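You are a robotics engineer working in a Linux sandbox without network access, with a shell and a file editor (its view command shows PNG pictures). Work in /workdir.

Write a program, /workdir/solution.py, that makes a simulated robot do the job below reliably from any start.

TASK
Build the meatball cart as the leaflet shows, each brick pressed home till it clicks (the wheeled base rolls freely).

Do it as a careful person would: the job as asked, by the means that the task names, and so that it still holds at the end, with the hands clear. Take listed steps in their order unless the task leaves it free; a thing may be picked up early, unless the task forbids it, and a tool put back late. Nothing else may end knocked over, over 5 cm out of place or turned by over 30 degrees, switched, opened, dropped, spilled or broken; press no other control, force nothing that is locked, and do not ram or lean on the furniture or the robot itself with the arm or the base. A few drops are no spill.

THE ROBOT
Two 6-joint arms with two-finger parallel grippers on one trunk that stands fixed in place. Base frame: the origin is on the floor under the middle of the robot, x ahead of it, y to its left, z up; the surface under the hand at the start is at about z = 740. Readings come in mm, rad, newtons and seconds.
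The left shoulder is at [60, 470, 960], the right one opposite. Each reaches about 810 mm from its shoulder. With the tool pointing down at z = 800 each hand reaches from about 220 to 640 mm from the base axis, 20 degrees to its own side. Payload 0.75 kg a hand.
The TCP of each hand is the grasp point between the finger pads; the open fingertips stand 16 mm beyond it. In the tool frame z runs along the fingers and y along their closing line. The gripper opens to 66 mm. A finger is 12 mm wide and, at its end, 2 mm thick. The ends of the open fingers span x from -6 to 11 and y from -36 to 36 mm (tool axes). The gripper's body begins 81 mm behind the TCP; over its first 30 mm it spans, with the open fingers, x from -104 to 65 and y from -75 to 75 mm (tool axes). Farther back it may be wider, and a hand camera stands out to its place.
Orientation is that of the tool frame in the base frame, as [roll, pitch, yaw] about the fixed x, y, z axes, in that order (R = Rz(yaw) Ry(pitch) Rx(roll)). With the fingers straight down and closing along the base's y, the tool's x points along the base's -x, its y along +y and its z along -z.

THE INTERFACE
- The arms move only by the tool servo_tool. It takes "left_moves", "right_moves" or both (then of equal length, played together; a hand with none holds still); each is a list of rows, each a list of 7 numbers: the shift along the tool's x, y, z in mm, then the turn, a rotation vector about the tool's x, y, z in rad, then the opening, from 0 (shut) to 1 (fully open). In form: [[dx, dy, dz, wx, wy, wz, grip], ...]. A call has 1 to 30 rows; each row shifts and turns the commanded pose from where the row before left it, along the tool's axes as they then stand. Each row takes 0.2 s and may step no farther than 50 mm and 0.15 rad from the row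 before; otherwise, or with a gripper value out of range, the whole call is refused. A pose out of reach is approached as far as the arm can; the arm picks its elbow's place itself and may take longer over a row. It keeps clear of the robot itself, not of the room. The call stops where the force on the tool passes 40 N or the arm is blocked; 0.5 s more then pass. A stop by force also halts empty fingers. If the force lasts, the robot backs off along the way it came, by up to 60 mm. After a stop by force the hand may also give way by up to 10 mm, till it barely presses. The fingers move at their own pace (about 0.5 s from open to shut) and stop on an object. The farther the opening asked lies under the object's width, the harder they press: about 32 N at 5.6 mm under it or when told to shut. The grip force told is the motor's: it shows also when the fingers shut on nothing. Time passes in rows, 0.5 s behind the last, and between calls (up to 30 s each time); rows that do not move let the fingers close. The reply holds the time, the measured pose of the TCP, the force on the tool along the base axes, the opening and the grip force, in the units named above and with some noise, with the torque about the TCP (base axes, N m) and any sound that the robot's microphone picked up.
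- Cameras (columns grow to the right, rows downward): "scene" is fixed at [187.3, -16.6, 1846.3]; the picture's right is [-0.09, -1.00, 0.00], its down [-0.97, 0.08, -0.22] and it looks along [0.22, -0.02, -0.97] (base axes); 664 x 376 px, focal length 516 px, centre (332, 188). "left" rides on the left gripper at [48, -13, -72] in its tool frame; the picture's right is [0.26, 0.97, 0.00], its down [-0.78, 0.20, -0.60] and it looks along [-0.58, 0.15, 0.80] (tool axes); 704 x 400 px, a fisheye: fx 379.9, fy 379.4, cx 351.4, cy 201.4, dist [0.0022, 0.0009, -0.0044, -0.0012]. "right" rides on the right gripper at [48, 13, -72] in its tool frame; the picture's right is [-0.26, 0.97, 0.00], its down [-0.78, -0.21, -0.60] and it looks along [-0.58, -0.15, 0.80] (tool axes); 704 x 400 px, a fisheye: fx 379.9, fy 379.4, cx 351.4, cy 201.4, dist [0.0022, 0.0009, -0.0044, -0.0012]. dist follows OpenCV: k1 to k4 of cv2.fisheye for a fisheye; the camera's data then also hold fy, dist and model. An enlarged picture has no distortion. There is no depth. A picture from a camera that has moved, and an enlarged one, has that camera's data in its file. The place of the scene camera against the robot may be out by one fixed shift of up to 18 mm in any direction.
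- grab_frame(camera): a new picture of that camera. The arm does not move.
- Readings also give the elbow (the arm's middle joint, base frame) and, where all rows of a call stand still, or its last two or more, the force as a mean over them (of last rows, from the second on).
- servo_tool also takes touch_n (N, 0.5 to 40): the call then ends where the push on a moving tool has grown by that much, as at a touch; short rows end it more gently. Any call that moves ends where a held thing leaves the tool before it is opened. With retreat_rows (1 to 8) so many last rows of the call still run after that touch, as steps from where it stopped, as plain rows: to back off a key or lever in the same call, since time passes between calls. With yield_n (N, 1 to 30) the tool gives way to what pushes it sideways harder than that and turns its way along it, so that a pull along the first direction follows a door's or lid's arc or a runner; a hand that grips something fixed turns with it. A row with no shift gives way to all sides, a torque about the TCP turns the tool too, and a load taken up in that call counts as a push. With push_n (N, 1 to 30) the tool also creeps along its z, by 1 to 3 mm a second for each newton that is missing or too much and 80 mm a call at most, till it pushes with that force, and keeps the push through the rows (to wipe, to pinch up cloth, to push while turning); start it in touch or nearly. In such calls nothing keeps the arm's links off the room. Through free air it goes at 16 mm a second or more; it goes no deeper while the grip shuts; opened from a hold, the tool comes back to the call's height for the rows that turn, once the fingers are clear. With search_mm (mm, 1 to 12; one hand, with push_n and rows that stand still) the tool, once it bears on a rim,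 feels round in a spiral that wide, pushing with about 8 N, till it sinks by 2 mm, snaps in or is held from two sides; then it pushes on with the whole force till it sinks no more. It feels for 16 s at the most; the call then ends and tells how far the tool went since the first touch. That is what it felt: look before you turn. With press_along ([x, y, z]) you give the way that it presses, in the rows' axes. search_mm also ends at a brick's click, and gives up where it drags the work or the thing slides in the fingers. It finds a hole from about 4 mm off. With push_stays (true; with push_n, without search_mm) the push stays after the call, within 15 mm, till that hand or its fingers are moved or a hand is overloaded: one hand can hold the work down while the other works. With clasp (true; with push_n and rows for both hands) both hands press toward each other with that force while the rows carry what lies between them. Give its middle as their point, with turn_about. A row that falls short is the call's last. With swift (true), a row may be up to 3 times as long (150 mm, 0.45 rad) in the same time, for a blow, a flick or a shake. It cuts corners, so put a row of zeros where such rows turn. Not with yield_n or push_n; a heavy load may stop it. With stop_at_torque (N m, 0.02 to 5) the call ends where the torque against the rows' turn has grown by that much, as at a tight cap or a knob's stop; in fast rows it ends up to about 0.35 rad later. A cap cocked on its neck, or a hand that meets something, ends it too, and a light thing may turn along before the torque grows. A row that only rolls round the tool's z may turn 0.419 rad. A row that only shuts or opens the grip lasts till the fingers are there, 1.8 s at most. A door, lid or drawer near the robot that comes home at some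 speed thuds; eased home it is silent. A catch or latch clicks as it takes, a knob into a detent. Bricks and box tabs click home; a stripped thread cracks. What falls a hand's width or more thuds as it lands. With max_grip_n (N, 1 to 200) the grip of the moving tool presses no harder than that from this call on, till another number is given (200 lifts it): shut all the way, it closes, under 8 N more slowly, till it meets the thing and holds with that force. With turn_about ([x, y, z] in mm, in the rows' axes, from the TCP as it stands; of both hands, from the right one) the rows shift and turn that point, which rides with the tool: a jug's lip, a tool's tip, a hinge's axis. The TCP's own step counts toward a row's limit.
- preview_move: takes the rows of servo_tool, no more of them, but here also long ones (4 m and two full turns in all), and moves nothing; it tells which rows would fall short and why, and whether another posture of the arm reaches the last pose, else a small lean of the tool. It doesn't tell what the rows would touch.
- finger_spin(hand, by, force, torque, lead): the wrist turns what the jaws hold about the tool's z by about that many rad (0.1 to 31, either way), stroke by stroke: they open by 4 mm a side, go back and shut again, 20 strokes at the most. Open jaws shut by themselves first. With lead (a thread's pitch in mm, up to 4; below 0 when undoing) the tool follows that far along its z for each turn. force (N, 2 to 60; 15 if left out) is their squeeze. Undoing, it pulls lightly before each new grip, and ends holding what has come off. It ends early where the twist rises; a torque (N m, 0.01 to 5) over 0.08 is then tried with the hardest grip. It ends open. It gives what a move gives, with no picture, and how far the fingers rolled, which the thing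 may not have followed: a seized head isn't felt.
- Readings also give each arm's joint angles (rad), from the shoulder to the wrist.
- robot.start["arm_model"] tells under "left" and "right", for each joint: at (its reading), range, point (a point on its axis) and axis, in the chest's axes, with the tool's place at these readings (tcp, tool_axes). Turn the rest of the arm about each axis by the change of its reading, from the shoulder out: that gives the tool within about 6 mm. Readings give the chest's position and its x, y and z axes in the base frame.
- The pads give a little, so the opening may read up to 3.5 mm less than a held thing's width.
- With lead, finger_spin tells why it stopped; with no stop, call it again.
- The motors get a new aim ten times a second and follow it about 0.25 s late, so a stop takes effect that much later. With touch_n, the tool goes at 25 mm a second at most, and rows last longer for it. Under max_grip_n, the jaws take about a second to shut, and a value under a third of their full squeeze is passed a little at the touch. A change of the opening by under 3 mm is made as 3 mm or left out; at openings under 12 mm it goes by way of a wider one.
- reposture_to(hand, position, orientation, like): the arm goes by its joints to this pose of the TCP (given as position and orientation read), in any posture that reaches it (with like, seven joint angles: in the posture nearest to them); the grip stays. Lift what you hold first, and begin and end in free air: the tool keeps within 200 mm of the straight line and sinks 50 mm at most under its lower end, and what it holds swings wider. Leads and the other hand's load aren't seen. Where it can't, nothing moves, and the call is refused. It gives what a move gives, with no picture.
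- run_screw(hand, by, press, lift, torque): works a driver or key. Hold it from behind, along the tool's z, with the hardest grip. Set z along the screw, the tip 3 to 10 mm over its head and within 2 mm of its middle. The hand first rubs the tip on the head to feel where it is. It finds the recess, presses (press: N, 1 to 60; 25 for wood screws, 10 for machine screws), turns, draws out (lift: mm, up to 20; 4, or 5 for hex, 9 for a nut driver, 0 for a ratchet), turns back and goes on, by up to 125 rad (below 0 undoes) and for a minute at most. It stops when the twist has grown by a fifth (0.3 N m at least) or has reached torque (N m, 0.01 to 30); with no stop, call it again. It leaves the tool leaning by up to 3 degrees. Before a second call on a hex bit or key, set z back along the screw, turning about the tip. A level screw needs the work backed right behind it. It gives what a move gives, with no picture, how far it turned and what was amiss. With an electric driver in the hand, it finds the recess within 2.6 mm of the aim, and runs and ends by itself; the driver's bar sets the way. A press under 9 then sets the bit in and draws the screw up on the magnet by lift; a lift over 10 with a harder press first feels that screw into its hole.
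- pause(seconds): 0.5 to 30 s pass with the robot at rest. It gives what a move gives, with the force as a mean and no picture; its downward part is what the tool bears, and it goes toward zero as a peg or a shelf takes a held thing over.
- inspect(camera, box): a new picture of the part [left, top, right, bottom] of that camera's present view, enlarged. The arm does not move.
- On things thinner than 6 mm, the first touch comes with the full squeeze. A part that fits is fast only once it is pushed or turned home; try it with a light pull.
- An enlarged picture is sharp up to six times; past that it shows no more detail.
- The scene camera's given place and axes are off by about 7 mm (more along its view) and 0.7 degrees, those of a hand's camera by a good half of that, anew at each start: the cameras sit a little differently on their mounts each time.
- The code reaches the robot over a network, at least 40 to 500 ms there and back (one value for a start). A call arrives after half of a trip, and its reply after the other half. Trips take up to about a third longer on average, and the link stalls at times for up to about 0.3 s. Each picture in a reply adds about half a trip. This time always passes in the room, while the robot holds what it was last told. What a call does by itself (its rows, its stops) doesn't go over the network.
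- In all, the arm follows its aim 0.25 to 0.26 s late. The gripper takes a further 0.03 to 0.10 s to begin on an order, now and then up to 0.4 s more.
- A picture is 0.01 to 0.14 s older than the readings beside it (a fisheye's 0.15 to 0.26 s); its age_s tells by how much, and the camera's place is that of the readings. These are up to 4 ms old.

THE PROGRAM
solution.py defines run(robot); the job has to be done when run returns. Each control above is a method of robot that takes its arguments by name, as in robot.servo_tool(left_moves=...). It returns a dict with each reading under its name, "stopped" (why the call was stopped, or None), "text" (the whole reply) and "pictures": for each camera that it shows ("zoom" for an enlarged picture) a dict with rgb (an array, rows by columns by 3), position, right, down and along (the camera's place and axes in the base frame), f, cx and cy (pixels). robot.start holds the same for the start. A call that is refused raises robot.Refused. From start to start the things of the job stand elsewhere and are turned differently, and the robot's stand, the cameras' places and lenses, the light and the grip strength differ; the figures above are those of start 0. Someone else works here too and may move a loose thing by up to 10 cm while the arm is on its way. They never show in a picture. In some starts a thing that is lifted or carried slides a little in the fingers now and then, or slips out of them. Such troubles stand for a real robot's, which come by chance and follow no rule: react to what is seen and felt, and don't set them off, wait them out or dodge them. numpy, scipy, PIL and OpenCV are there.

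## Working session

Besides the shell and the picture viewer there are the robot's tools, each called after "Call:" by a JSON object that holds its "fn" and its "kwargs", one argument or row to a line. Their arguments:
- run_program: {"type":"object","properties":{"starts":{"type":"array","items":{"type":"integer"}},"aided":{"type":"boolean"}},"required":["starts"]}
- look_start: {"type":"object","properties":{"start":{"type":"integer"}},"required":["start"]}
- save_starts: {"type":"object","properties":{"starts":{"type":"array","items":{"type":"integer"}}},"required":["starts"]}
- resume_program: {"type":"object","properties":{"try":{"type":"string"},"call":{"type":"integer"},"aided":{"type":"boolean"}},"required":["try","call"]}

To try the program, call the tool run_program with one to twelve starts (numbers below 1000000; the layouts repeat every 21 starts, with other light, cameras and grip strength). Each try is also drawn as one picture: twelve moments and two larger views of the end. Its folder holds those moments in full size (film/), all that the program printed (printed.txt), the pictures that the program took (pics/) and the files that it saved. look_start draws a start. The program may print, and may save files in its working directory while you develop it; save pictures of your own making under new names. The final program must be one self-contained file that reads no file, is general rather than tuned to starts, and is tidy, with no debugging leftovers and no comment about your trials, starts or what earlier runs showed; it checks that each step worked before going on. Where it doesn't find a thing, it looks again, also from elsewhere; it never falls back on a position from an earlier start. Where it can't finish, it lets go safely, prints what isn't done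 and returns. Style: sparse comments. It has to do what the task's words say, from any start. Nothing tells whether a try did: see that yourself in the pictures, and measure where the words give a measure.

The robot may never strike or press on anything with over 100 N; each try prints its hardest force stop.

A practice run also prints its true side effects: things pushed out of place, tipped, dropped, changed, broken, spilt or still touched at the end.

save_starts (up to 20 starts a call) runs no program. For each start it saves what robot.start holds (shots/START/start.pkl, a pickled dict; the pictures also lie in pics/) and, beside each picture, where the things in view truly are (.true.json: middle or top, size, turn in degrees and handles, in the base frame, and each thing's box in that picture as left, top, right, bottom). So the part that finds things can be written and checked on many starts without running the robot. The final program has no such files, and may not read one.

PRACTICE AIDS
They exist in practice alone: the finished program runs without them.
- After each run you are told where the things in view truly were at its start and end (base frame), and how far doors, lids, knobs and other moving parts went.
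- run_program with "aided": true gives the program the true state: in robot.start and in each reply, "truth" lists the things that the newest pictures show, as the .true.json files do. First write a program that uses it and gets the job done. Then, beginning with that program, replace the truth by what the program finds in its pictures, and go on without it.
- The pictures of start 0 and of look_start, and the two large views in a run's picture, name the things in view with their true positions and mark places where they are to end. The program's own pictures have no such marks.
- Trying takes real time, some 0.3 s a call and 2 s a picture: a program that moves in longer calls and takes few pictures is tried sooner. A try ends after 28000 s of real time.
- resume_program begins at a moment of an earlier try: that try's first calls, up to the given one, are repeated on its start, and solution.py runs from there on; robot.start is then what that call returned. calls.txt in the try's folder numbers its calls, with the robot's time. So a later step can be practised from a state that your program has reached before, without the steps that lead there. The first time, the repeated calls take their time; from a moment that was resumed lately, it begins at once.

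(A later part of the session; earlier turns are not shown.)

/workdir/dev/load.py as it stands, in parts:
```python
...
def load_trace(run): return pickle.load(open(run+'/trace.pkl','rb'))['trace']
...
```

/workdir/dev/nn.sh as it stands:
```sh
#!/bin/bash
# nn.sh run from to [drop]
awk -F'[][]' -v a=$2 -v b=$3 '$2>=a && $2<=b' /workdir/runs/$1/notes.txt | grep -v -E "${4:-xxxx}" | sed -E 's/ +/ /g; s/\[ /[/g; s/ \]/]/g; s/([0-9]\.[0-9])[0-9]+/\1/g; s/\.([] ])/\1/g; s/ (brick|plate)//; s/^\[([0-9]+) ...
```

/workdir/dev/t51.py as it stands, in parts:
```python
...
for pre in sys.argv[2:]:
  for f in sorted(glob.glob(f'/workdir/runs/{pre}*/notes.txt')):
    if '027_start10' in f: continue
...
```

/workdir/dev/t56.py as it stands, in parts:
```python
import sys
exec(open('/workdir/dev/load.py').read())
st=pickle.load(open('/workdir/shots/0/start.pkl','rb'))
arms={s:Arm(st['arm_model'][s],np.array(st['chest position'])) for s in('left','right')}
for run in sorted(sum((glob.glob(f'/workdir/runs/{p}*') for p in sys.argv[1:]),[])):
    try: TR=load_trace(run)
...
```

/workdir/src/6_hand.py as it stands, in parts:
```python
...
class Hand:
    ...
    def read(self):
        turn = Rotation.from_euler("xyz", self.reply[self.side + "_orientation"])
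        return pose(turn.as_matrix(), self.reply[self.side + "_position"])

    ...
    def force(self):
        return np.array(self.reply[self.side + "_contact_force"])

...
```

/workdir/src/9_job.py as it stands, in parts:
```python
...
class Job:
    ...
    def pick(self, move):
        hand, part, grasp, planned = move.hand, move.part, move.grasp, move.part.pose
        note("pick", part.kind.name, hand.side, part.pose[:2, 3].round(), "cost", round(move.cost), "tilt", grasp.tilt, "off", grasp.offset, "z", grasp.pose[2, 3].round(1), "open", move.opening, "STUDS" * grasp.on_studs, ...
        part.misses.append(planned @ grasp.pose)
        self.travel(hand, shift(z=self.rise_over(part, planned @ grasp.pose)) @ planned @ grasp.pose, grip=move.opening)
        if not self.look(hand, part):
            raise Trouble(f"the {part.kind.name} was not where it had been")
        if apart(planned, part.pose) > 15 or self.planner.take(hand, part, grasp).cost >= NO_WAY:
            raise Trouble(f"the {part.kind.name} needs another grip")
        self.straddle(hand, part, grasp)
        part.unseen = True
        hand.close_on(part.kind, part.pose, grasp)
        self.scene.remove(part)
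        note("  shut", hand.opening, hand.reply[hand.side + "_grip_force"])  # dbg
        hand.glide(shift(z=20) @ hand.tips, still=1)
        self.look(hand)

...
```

View /tmp/s.png

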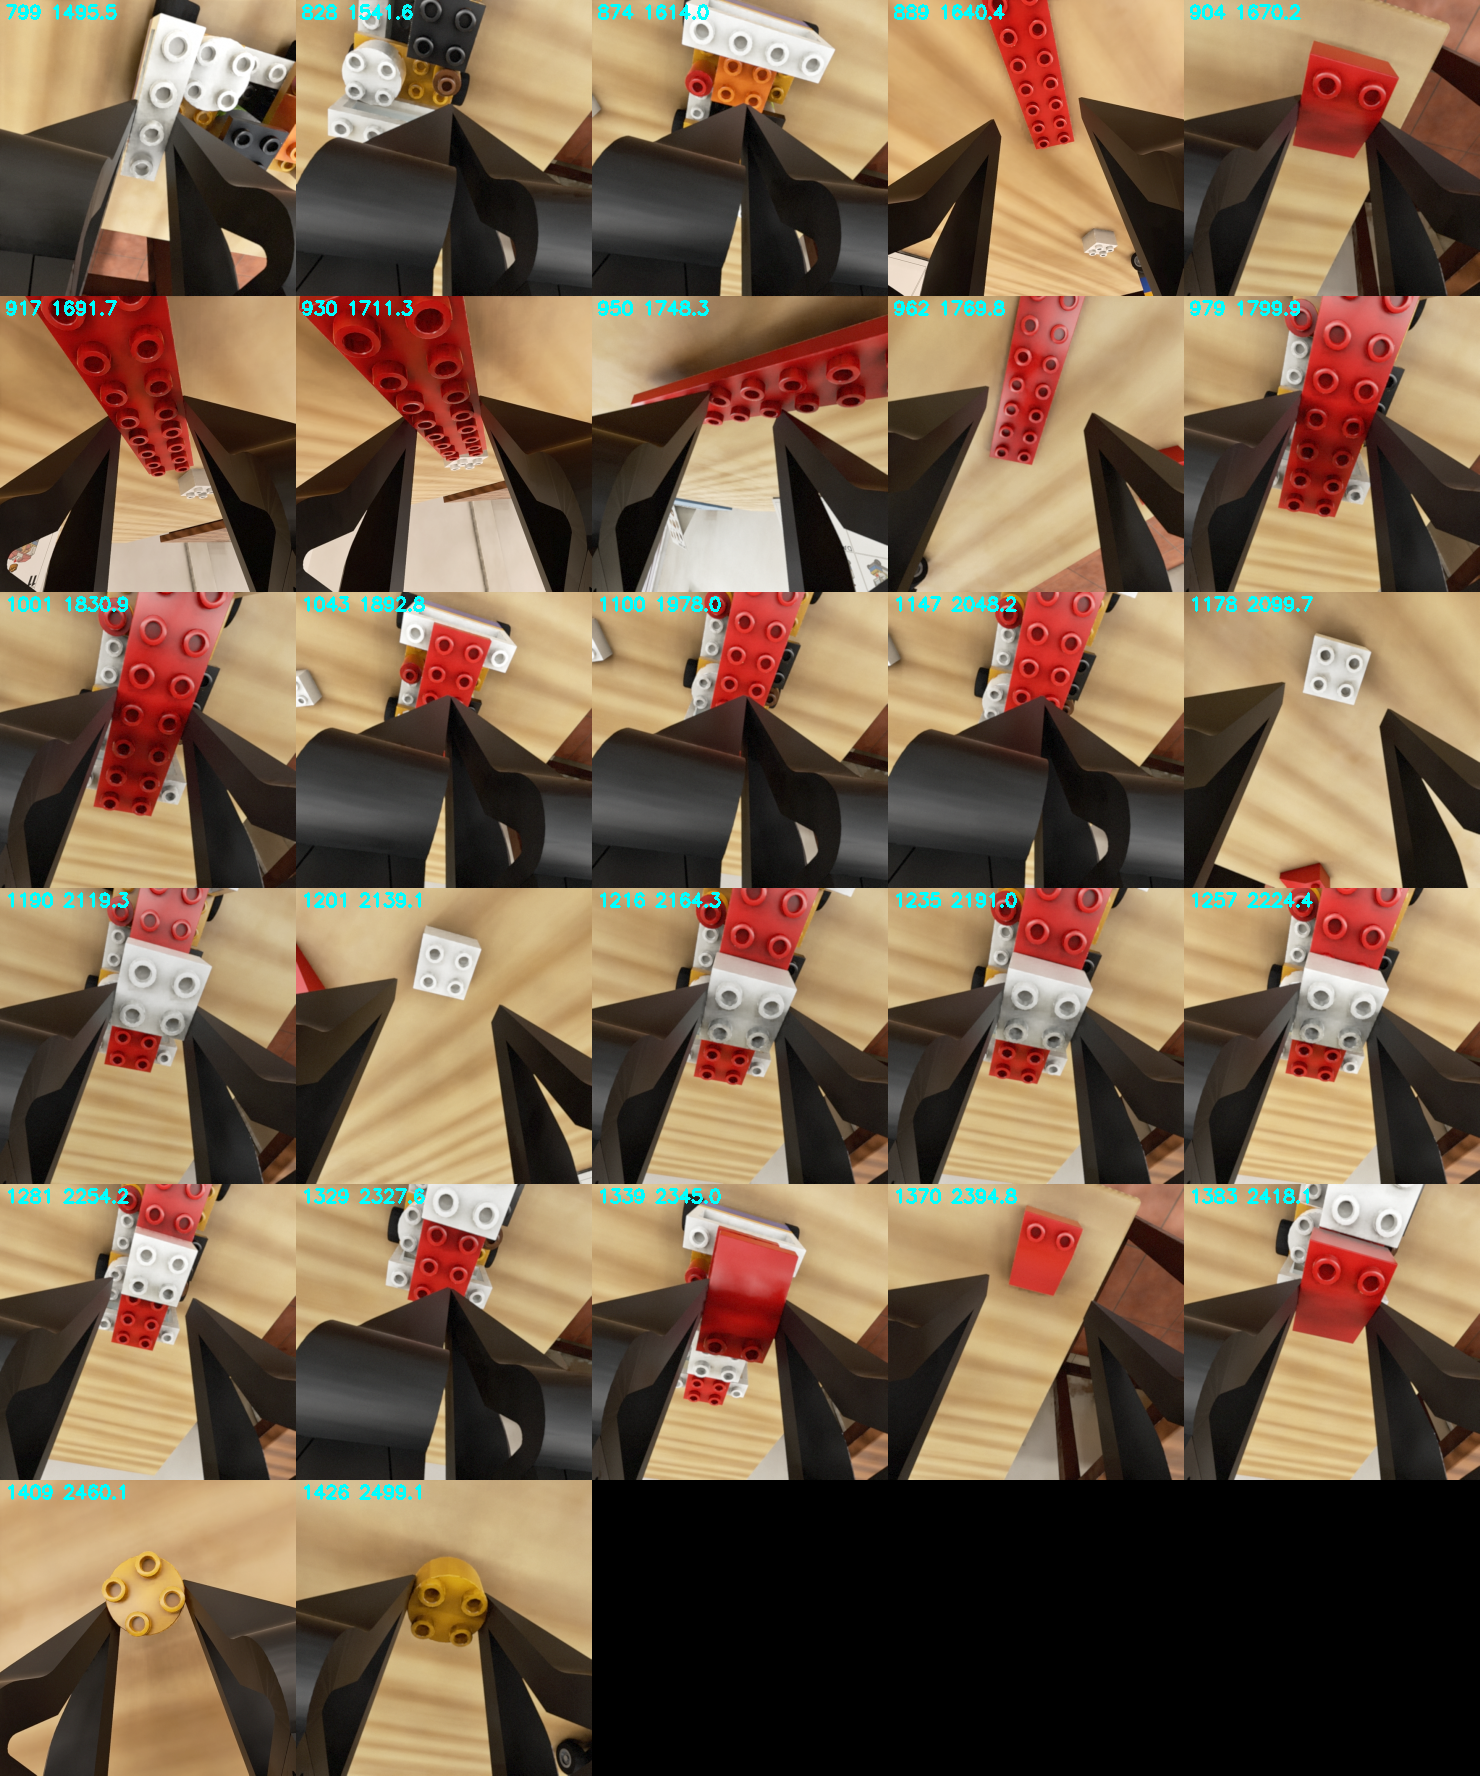

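```bash
cd /workdir && cat > dev/t57.py <<'EOF'
# window pushes: hand height, force, opening and sounds over the last calls before the release
import sys,re
exec(open('/workdir/dev/load.py').read())
for run in sorted(sum((glob.glob(f'/workdir/runs/{p}*') for p in sys.argv[1:]),[])):
    try: TR=load_trace(run)
    except Exception: continue
    rep={t[1]:t[3] for t in TR if t[0]=='reply'};side={t[1]:t[2] for t in TR if t[0]=='step'}
    on=False
    for l in open(run+'/notes.txt'):
        c=int(l[1:l.index(']')])
        if 'mount' in l: on='window' in l
        if on and 'CLICK' in l and l.split()[1] in('land','hard','eased'):
            on=False;s=side[c];cs=[k for k in range(c-3,c+3) if k in side];z0=rep[c][s+'_position'][2]
            print(run[-2:],l.split()[1][0],'g%d'%rep[c][s+'_grip_force'],' '.join('%+.1f/%d%s'%(rep[k][s+'_position'][2]-z0,rep[k][s+'_contact_force'][2],{'click':'C','pop':'P'}.get(rep[k].get('heard'),'?' if rep[k].get('heard') else '')) for k in cs))
EOF
python3 dev/t57.py 046 045 041 038
```

```text
22 l g31 +3.7/5 +2.8/11 +1.1/10 +0.0/12C +0.5/-1 +0.7/0
22 l g31 +9.9/3 +11.7/4 +2.5/5 +0.0/11C -0.1/6 -0.3/3
23 l g32 +13.1/2 +3.7/5 +0.9/7 +0.0/14C +0.4/-1 +0.4/0
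23 l g33 +3.8/-1 +3.1/2 +1.3/8 +0.0/13C +0.3/0 +0.2/0
28 l g33 +11.5/2 +4.0/2 +1.1/9 +0.0/14C +0.1/0 +0.2/0
28 l g32 +3.6/-1 +3.2/1 +1.7/7 +0.0/14C +0.0/1 +0.2/-1
29 h g33 +0.1/15 +0.2/6 +0.0/13C +0.2/-2 +0.3/-3
29 l g32 +11.9/5 +2.9/10 +2.4/10 +0.0/10C +0.2/0 +0.3/0
30 l g33 +10.1/1 +10.2/2 +3.2/7 +0.0/9C +0.1/-2 +0.1/-1
30 l g33 +3.8/10 +2.9/9 +0.3/11 +0.0/12C +0.0/1 +0.1/1
31 l g32 +3.1/7 +2.7/11 +0.2/9 +0.0/12C +0.1/-3 +0.3/-3
31 l g32 +3.2/8 +2.1/11 +0.4/12 +0.0/14C +0.1/1 +0.1/0
48 l g33 +12.1/2 +11.7/1 +3.2/5 +0.0/9C -0.3/1 -0.3/0
35 l g33 +12.1/1 +3.0/6 +1.4/9 +0.0/12C -0.2/-1 -0.1/-1
35 l g33 +12.3/3 +3.0/8 +0.9/10 +0.0/12C -0.2/0 -0.2/0
36 l g33 +11.3/3 +3.3/5 +1.1/9 +0.0/13C +0.3/-2 +0.3/0
36 l g33 +12.0/3 +3.3/7 +0.6/9 +0.0/14C +0.1/1 -0.8/1
37 l g32 +13.5/1 +3.7/6 +3.0/11 +0.0/10C +0.4/0 +0.5/-1
37 l g32 +13.0/4 +3.1/5 +1.6/11 +0.0/10C +0.1/-2 +0.0/-1
38 l g28 +13.6/3 +3.2/4 +0.5/11 +0.0/15C +0.2/0 +0.3/0
38 l g29 +3.0/8 +2.8/11 +1.0/11 +0.0/10C +0.1/0 +0.2/-1
39 l g33 +12.0/2 +3.2/6 +1.7/11 +0.0/10C -0.1/-1 +0.0/0
39 l g32 +10.7/4 +3.1/7 +0.6/10 +0.0/13C -0.1/-1 -0.1/0
40 e g32 +2.9/7 +0.9/10 +0.1/13 +0.0/4C +0.0/-1 +0.2/0
42 l g29 +11.9/4 +10.2/4 +2.5/8 +0.0/10C -0.1/-1 +0.0/0
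42 l g29 +12.3/2 +2.9/10 +2.4/8 +0.0/10C -0.1/-2 +0.0/-2
43 l g32 +3.8/3 +2.9/10 +0.7/11 +0.0/10C +0.1/-1 +0.2/-1
43 l g33 +12.2/4 +3.3/5 +0.0/12C +0.0/1 +0.0/0
44 l g31 +4.5/-2 +3.5/1 +2.4/6 +0.0/13C +0.4/0 -1.9/-2
44 l g30 +11.9/2 +3.2/6 +1.0/10 +0.0/12C +0.2/0 +0.2/0
45 l g31 +11.4/2 +3.3/5 +1.4/11 +0.0/10C +0.1/0 +0.2/0
45 l g31 +13.3/5 +3.0/9 +1.6/9 +0.0/12C +0.1/0 +0.2/0
46 l g25 +2.8/11 +1.0/11 +0.6/11 +0.0/13C +0.0/-3 +0.1/-1
46 l g26 +12.4/4 +2.8/8 +0.9/10 +0.0/12C +0.3/-1 +0.3/-2
47 l g24 +3.2/4 +1.3/10 +0.2/8 +0.0/16C +0.1/1 -0.4/0
47 h g25 +4.8/0 +3.0/5 +0.0/9C +0.5/-1 +2.4/-2
49 l g32 +3.6/5 +3.2/9 +1.7/11 +0.0/11C +0.2/-2 +0.4/0
49 l g32 +13.3/4 +3.4/7 +1.0/11 +0.0/13C +0.1/-3 +0.3/-3
50 h g28 +2.9/6 +1.7/8 +0.0/15C +0.2/-5 +0.4/-4
50 l g27 +12.9/3 +3.2/7 +0.8/11 +0.0/14C +0.2/0 +0.2/0
51 h g27 +2.7/7 +2.5/11 +0.0/17C -0.3/0 -0.2/0
51 l g27 +14.0/3 +3.4/5 +0.4/9 +0.0/14C +1.3/-2 +2.2/0
52 l g33 +11.8/1 +3.3/8 +1.4/9 +0.0/11C +0.2/0 +0.3/-1
52 h g33 +0.5/1 +0.3/10 +0.0/14C +0.2/0 +0.2/0
53 l g33 +12.1/4 +3.2/9 +1.9/10 +0.0/8C +0.2/-2 +0.4/0
53 l g33 +11.1/1 +3.4/4 +2.9/10 +0.0/10C +0.0/-2 +0.2/-3
54 l g29 +3.4/6 +2.9/11 +0.5/10 +0.0/13C +0.1/0 +0.3/0
54 l g29 +3.3/3 +1.7/9 +0.3/10 +0.0/15C +0.1/0 +0.0/0
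55 l g33 +3.1/6 +2.6/10 +1.1/10 +0.0/14C +0.3/-1 +0.5/-3
55 l g33 +13.1/3 +4.6/7 +1.3/8 +0.0/17C +0.5/0 +0.8/-1
56 l g32 +11.7/2 +2.9/7 +1.7/11 +0.0/9C -0.2/0 -0.1/-3
56 l g32 +11.9/4 +3.4/7 +2.1/9 +0.0/13C -0.1/0 -1.9/-2
57 l g33 +12.3/4 +3.0/6 +0.6/11 +0.0/13C +0.1/1 +0.0/0
57 l g32 +2.8/11 +1.7/10 +1.3/12 +0.0/13C +0.2/-1 +0.6/-2
58 h g33 +3.4/3 +3.0/10 +0.0/9C +0.1/0 -0.2/-3
58 l g33 +15.0/5 +12.7/4 +3.4/7 +0.0/10C +0.2/-3 +0.8/-1
59 l g32 +12.5/4 +3.1/7 +1.0/10 +0.0/13C +0.2/-1 +0.2/0
59 l g32 +12.0/3 +11.7/2 +2.9/7 +0.0/8C +0.1/-5 +0.2/0
60 l g31 +12.4/1 +3.1/6 +1.5/10 +0.0/12C -0.1/-2 +0.0/-2
60 l g31 +12.2/4 +3.0/8 +0.6/10 +0.0/11C -0.1/-1 +0.0/-1
61 l g24 +12.3/1 +3.2/8 +1.1/7 +0.0/15C +0.0/-2 +0.1/-3
61 l g24 +11.3/4 +3.2/7 +0.6/11 +0.0/11C +0.0/4 +0.0/1
63 h g32 +2.4/4 +2.4/12 +0.0/16C -0.2/0 +0.0/0
63 h g33 +3.3/6 +1.9/11 +0.0/16C +0.0/-1 +0.1/0
64 h g33 +0.6/12 +0.6/3 +0.0/9C +0.1/0 +0.1/-1
64 e g32 +4.5/8 +1.2/9 +0.0/13 +0.0/5C +0.0/2 -0.3/-1
69 l g24 +11.5/1 +3.0/6 +0.3/9 +0.0/15C -0.3/-1 +0.0/-2
69 h g25 +3.4/4 +3.5/13 +0.0/12C -7.9/-7P -4.7/-4
```

```bash
cd /workdir && bash dev/nn.sh 046_start59 520 716 'settled|weak|look| at |along|eased|anchored|down' | cut -c1-100 | head -75; bash dev/nn.sh 046_start59 795 835 'settled|weak|look| at |held|along|anchored|down' | cut -c1-100
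```

```text
520 shut 14.7 33.5
522 held 0.7 25 [-1.1 -0.0 -0.0 -0.0 0.2 0.2] | slid 0.8 [-1.6 0.1 0.9 0.0 1.6 -0.2]
522 put brown 1x1 round [510 210] 0.0
524 held 0.7 25 [-1.1 0.0 -0.0 0.0 0.2 -0.0] | slid 0.8 [-1.4 0.1 0.5 0.0 1.1 -0.0]
529 pick brown 1x1 round left [513 208] cost 4 tilt -0.0 off 2 z 9.7 open 29.6 
534 shut 14.4 33.3
536 held 0.7 29 [-0.2 -0.0 0.0 0.1 -0.1 0.0] | slid 0.8 [-1.1 0.2 1.8 0.1 1.9 -0.0]
536 mount brown 1x1 round gate 19.2 [1 0 0] roll -2.7
539 held 0.6 28 [-0.1 0.0 -0.0 0.0 -0.0 -0] | slid 0.7 [-0.3 0.1 0.9 0.3 3.6 -0.0]
539 SLID [-0.3 0.1 0.9 0.3 3.6 -0.0]
541 held 0.8 31 [0 0.0 0.0 0.1 -0.1 -0.1] | slid 0.7 
546 held 0.8 31 [-0.0 0 0.0 0.1 -0.0 -0.1] | slid 0.7 
546 TROUBLE the brown 1x1 round cannot be pressed on as it is held
546 put brown 1x1 round [520 390] 0.0
549 held 0.7 29 [-0.0 -0.0 0.0 0.1 -0.1 -0.2] | slid 0.7 
554 pick brown 1x1 round left [527 389] cost 4 tilt -0.0 off 2 z 9.7 open 29.6 
559 shut 14.4 33.8
561 held 0.8 32 [-0.2 0.1 -0 0.2 -0.2 0.0] | slid 0.7 
561 mount brown 1x1 round gate 19.2 [1 0 0] roll -2.7
564 held 0.6 25 [-0.4 0.1 -0.0 0.3 0.1 0.0] | slid 0.7 [-0.8 0.2 1.3 0.4 2.2 0.0]
564 SLID [-0.8 0.2 1.3 0.4 2.2 0.0]
566 held 0.7 30 [0.0 0.1 0.0 0.0 0.0 -0.0] | slid 0.7 
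566 TROUBLE the brown 1x1 round cannot be pressed on as it is held
566 put brown 1x1 round [520 390] 0.0
569 held 0.8 30 [-0.0 0.0 0.0 0.1 -0.0 -0.0] | slid 0.7 
574 pick brown 1x1 round left [522 387] cost 4 tilt -0.0 off 2 z 9.7 open 29.6 
579 shut 14.4 33.3
581 held 0.8 34 [0.1 0.0 0.1 0.2 -0.2 0.0] | slid 0.7 
581 mount brown 1x1 round gate 19.2 [1 0 0] roll -2.7
584 held 0.7 31 [0.1 0.0 0.0 0.3 -0.1 0.0] | slid 0.7 
586 held 0.5 23 [0.0 0.1 0.0 0.1 0.0 0.0] | slid 0.7 [-0.7 0.4 2.0 0.2 1.8 0.0]
586 SLID [-0.7 0.4 2.0 0.2 1.8 0.0]
591 held 0.7 31 [0.0 0.0 -0.0 0.0 0.1 -0.0] | slid 0.8 
591 thread [1.5 1.5 13.7 -0.1 0.6 -0.1] [-8 4 2]
597 land [-3.4 -0.6 2.0] 5.4 -> [-5.1 -0.7 1.8] 18.2 
599 held 0.7 27 [-0.0 -0.0 0.0 0.0 0.0 -0.0] | slid 0.7 
599 seen [0.9 -1.7 2.0 -0.0 0.4 -0.2] 0.6 204
603 hard [0.1 -0.8 2] 6.3 -> [2.4 -1.1 -2.4] 28.6 
605 held 0.3 14 [-1.4 0.2 -0.1 0.2 0.3 -0.0] | slid 0.7 [0.1 -0.2 -4.3 -0.1 3.1 0.0]
605 SLID [0.1 -0.2 -4.3 -0.1 3.1 0.0]
605 seen [0.4 -1.9 2.1 0.1 2.7 -0.1] 0.7 198
605 seen [-0.5 -1.9 4.2 0.0 2.7 -0.1] 0.7 198
608 held 0.7 34 [0.0 -0.2 0.1 0.1 -0.1 -0.1] | slid 0.7 
611 held 0.7 34 [0.1 -0.2 0.2 0.0 -0.0 -0.1] | slid 0.7 
611 thread [2.1 2.1 14.7 0.0 -0.0 -0.3] [-6 3 3]
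614 land [-5.8 1.0 4.2] 9.3 -> [-8.2 0.9 4.1] 16.5 
616 held 0.6 31 [0.2 -0.1 0.2 -0.0 0.0 0.0] | slid 0.6 
616 seen [-0.6 -0.1 3.7 -0.1 0.8 -0.1] 0.7 202
616 seen [-0.9 -0.1 4.2 -0.1 0.8 -0.1] 0.7 202
619 held 0.6 31 [0.1 -0.3 0.2 0.0 -0.0 -0.0] | slid 0.7 [-1.5 0.1 2.7 -0.0 -1.4 0.1]
622 held 0.6 31 [0.1 -0.3 0.2 0.0 -0.0 -0.0] | slid 0.7 [-0.6 -0.0 2.0 0.0 0.6 -0.1]
622 thread [2.6 2.5 13.6 0.1 -0.4 0.1] [-7 4 4]
625 land [-5.6 1.2 4.8] 9.9 -> [-7.4 0.9 4.7] 15.9 
627 held 0.6 30 [0.5 -0.4 0.1 -0.1 -0.3 0.2] | slid 0.6 
627 seen [-0.9 0.5 4.8 0.0 0.5 -0.6] 0.6 191
627 seen [-0.6 0.5 4.3 0.0 0.5 -0.6] 0.7 192
630 held 0.7 36 [0.1 -0.2 0.2 0.1 -0.0 -0.1] | slid 0.7 
634 held 0.6 30 [0.1 -0.2 0.2 0.0 0.0 -0.0] | slid 0.7 [-0.6 0.0 1.9 0.0 0.7 -0.0]
634 thread [1.6 3.0 14.3 0.2 0.1 0.3] [-7 3 2]
638 land [-5.0 0.5 4.1] 10.3 -> [-6.7 0.6 4.0] 15.4 
640 held 0.6 29 [0.4 -0.2 0.0 -0.1 -0.2 0.2] | slid 0.6 
640 seen [-0.8 -0.1 2.5 -0.1 0.3 -0.6] 0.7 199
640 seen [-1.6 -0.1 4.1 -0.1 0.2 -0.6] 0.7 197
643 held 0.4 19 [0.2 -0.5 0.1 -0.2 -0.0 0.3] | slid 0.7 [-2.0 0.0 4.1 -0.0 -0.8 0.0]
643 SLID [-2.0 0.0 4.1 -0.0 -0.8 0.0]
648 held 0.7 32 [-0.0 0.0 -0 0.0 -0.0 -0.0] | slid 0.7 
648 TROUBLE the cart is not where it was
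648 put brown 1x1 round [520 390] 0.0
651 held 0.7 30 [-0.0 -0.0 0.0 -0.0 -0.1 0.0] | slid 0.7 
658 MOVED cart 36
658 found: cart [416 291] -> [439 263] 0.7 658
658 pick red sloped left [457 154] cost 5 tilt 0.1 off 2 z 6.2 open 36.6 
668 shut 30.4 33.4
670 held 0.7 88 [0 0 -0.2 0.2 -0.2 -0.1] | slid 0.8 [0.0 0.0 -0.7 -0 4.5 -0.0]
670 put red sloped [340 60] 0.0
801 pick red 2x8 left [467 73] cost 4 tilt -0.0 off 0 z 0.8 open 45.6 
807 shut 30.7 33.1
809 mount red 2x8 gate 4.3 [0 0 0] roll 0.4
816 heard pop
818 heard click, click
818 land [-1.8 0.0 3.4] 9.4 -> [0.4 -0.0 0.0] 18.1 CLICK
821 home [4.4 -0.1 -3.9] 23.8
825 DONE 14 red 2x8 loose 0 cpu 125
825 pick white 2x2 left [329 150] cost 1 tilt -0.0 off 0 z 6.2 open 45.6 
830 shut 30.4 33.1
832 found: red sloped [407 -58] -> [410 -63] 0.5 832
832 mount white 2x2 gate 4.3 [0 0 0] roll 0.4
```

```bash
cd /workdir && for r in 046_start55:525:552 046_start64:540:571 045_start44:528:545 045_start46:565:600 045_start51:590:613 045_start54:525:547; do IFS=: read a b c <<< $r; echo "-- $a"; bash dev/nn.sh $a $b $c 'settled|weak|look| at |along|eased|anchored|down|put|shut|DONE|heard|home' | cut -c1-100 | sed 's/brown 1x1 round/soy/' | tail -9; done
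```

```text
-- 046_start55
526 held 0.8 38 [-0.1 -0.0 0.0 -0.2 0.1 -0.0] | slid 0.8 
531 land [3.1 0.5 1.9] 6.6 -> [3.7 0.3 -0.1] 9.2 CLICK
536 pick soy left [403 185] cost 3 tilt -0.0 off 2 z 9.7 open 29.6 
543 held 0.7 29 [-0.3 -0.0 0.0 0.1 -0.0 -0] | slid 0.7 
543 mount soy gate 19.2 [1 0 0] roll 0.3
545 held 0.8 34 [-0.4 -0.1 0.0 0.1 -0.1 -0] | slid 0.8 
547 held 0.7 30 [-0.3 -0.0 -0 0.0 0.0 0.0] | slid 0.8 [-0.6 0.0 0.4 0.0 -0.5 0.0]
552 held 0.8 33 [-0.3 -0.0 0.0 0.1 -0.0 0] | slid 0.8 
552 TROUBLE the soy cannot be pressed on as it is held
-- 046_start64
548 SLID [-0.6 0.2 1.5 0.0 0.8 -0.3]
550 held 0.7 20 [-0.0 0.0 0.0 -0.0 0.1 0.3] | slid 0.7 
555 pick soy left [418 103] cost 3 tilt -0.0 off 2 z 9.7 open 29.6 
562 held 0.8 34 [-0.7 0.0 -0.1 0.2 -0.1 -0.0] | slid 0.8 
562 mount soy gate 19.2 [1 0 0] roll 0.4
564 held 0.8 34 [-0.7 0.0 -0.1 0.2 -0.1 -0.0] | slid 0.8 
566 held 0.8 34 [-0.7 0.0 -0.1 0.0 -0.0 -0.0] | slid 0.8 
571 held 0.8 35 [-0.7 0.0 -0.1 0.1 -0.1 -0.0] | slid 0.8 
571 TROUBLE the soy cannot be pressed on as it is held
-- 045_start44
528 pick soy right [231 9] cost 4 tilt -0.0 off 2 z 9.7 open 29.6 
535 held 0.5 20 [-0.7 -0.0 -0.1 -0.0 -0.1 -0] | slid 0.6 [-1.4 -0.2 1.9 -0.2 2.0 -0]
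535 SLID [-1.4 -0.2 1.9 -0.2 2.0 -0]
535 mount soy gate 19.2 [1 0 0] roll 2.7
538 held 0.6 23 [-0.0 -0.2 -0.0 0 0.0 -0.0] | slid 0.7 
540 held 0.7 24 [-0.0 -0.2 -0.0 -0.0 -0.0 0] | slid 0.7 
545 held 0.7 25 [-0.0 -0.2 -0.0 -0.0 0.0 0.0] | slid 0.7 
545 TROUBLE the soy cannot be pressed on as it is held
-- 045_start46
585 held 0.7 28 [-0.0 0.0 0.1 0.1 0.0 -0.0] | slid 0.7 
590 pick soy left [529 284] cost 3 tilt -0.0 off 2 z 9.7 open 29.6 
596 held 0.7 30 [-0.5 -0.2 0.0 0.0 0.1 -0.0] | slid 0.7 
596 mount soy gate 19.2 [1 0 0] roll -0.3
598 held 0.6 27 [-0.4 -0.2 0.0 -0.1 0.2 0.0] | slid 0.7 [-3.0 0.3 4.3 0.2 0.6 -0.0]
598 SLID [-3.0 0.3 4.3 0.2 0.6 -0.0]
600 held 0.6 24 [0.0 0.0 -0.0 -0 0.1 0.0] | slid 0.7 [0.8 -0.0 -1.2 -0.1 2.3 0.0]
600 SLID [0.8 -0.0 -1.2 -0.1 2.3 0.0]
600 TROUBLE the soy cannot be pressed on as it is held
-- 045_start51
591 land [2.3 -0.4 3.0] 5.5 -> [3.5 -0.3 0.3] 7.3 CLICK
596 pick soy left [222 -74] cost 6 tilt -0.0 off 2 z 9.7 open 29.6 
603 held 0.5 21 [-1.1 0.0 -0.0 0.1 0.2 0] | slid 0.7 [-2.1 0.3 1.3 0.2 0.7 0.0]
603 SLID [-2.1 0.3 1.3 0.2 0.7 0.0]
603 mount soy gate 19.2 [1 0 0] roll 0.4
606 held 0.7 26 [0.0 0.0 -0.0 -0.1 0.2 0.0] | slid 0.7 
608 held 0.7 27 [0.0 0.0 -0.0 -0.0 0.2 0.0] | slid 0.8 [1.1 -0.1 -1.8 -0.1 -2.0 0.0]
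613 held 0.7 26 [0.0 0.0 -0.0 -0.1 0.2 0.0] | slid 0.7 [1.3 -0.2 -2 -0.2 -1.6 0.0]
613 TROUBLE the soy cannot be pressed on as it is held
-- 045_start54
526 land [0.2 0.2 2.5] 7.6 -> [-2.3 0.3 -0.5] 13.2 CLICK
532 pick soy left [315 48] cost 4 tilt -0.0 off 2 z 9.7 open 29.6 
538 held 0.7 34 [-0.4 -0 0.0 0.2 -0.1 0] | slid 0.8 [-0.9 0.2 0.7 0.1 -0.7 0.0]
538 mount soy gate 19.2 [1 0 0] roll -0.2
540 held 0.7 32 [-0.3 0.0 -0.0 0.0 0.1 0.0] | slid 0.8 [-0.8 0.2 1.2 0.2 3.1 0]
542 held 0.7 30 [-0.3 0.0 0.0 0.0 0.2 -0] | slid 0.7 [-1.5 0.4 2.1 0.1 1.8 0.0]
547 held 0.7 32 [-0.3 0.0 -0.0 -0.0 0.1 0] | slid 0.7 
547 TROUBLE the soy cannot be pressed on as it is held
```

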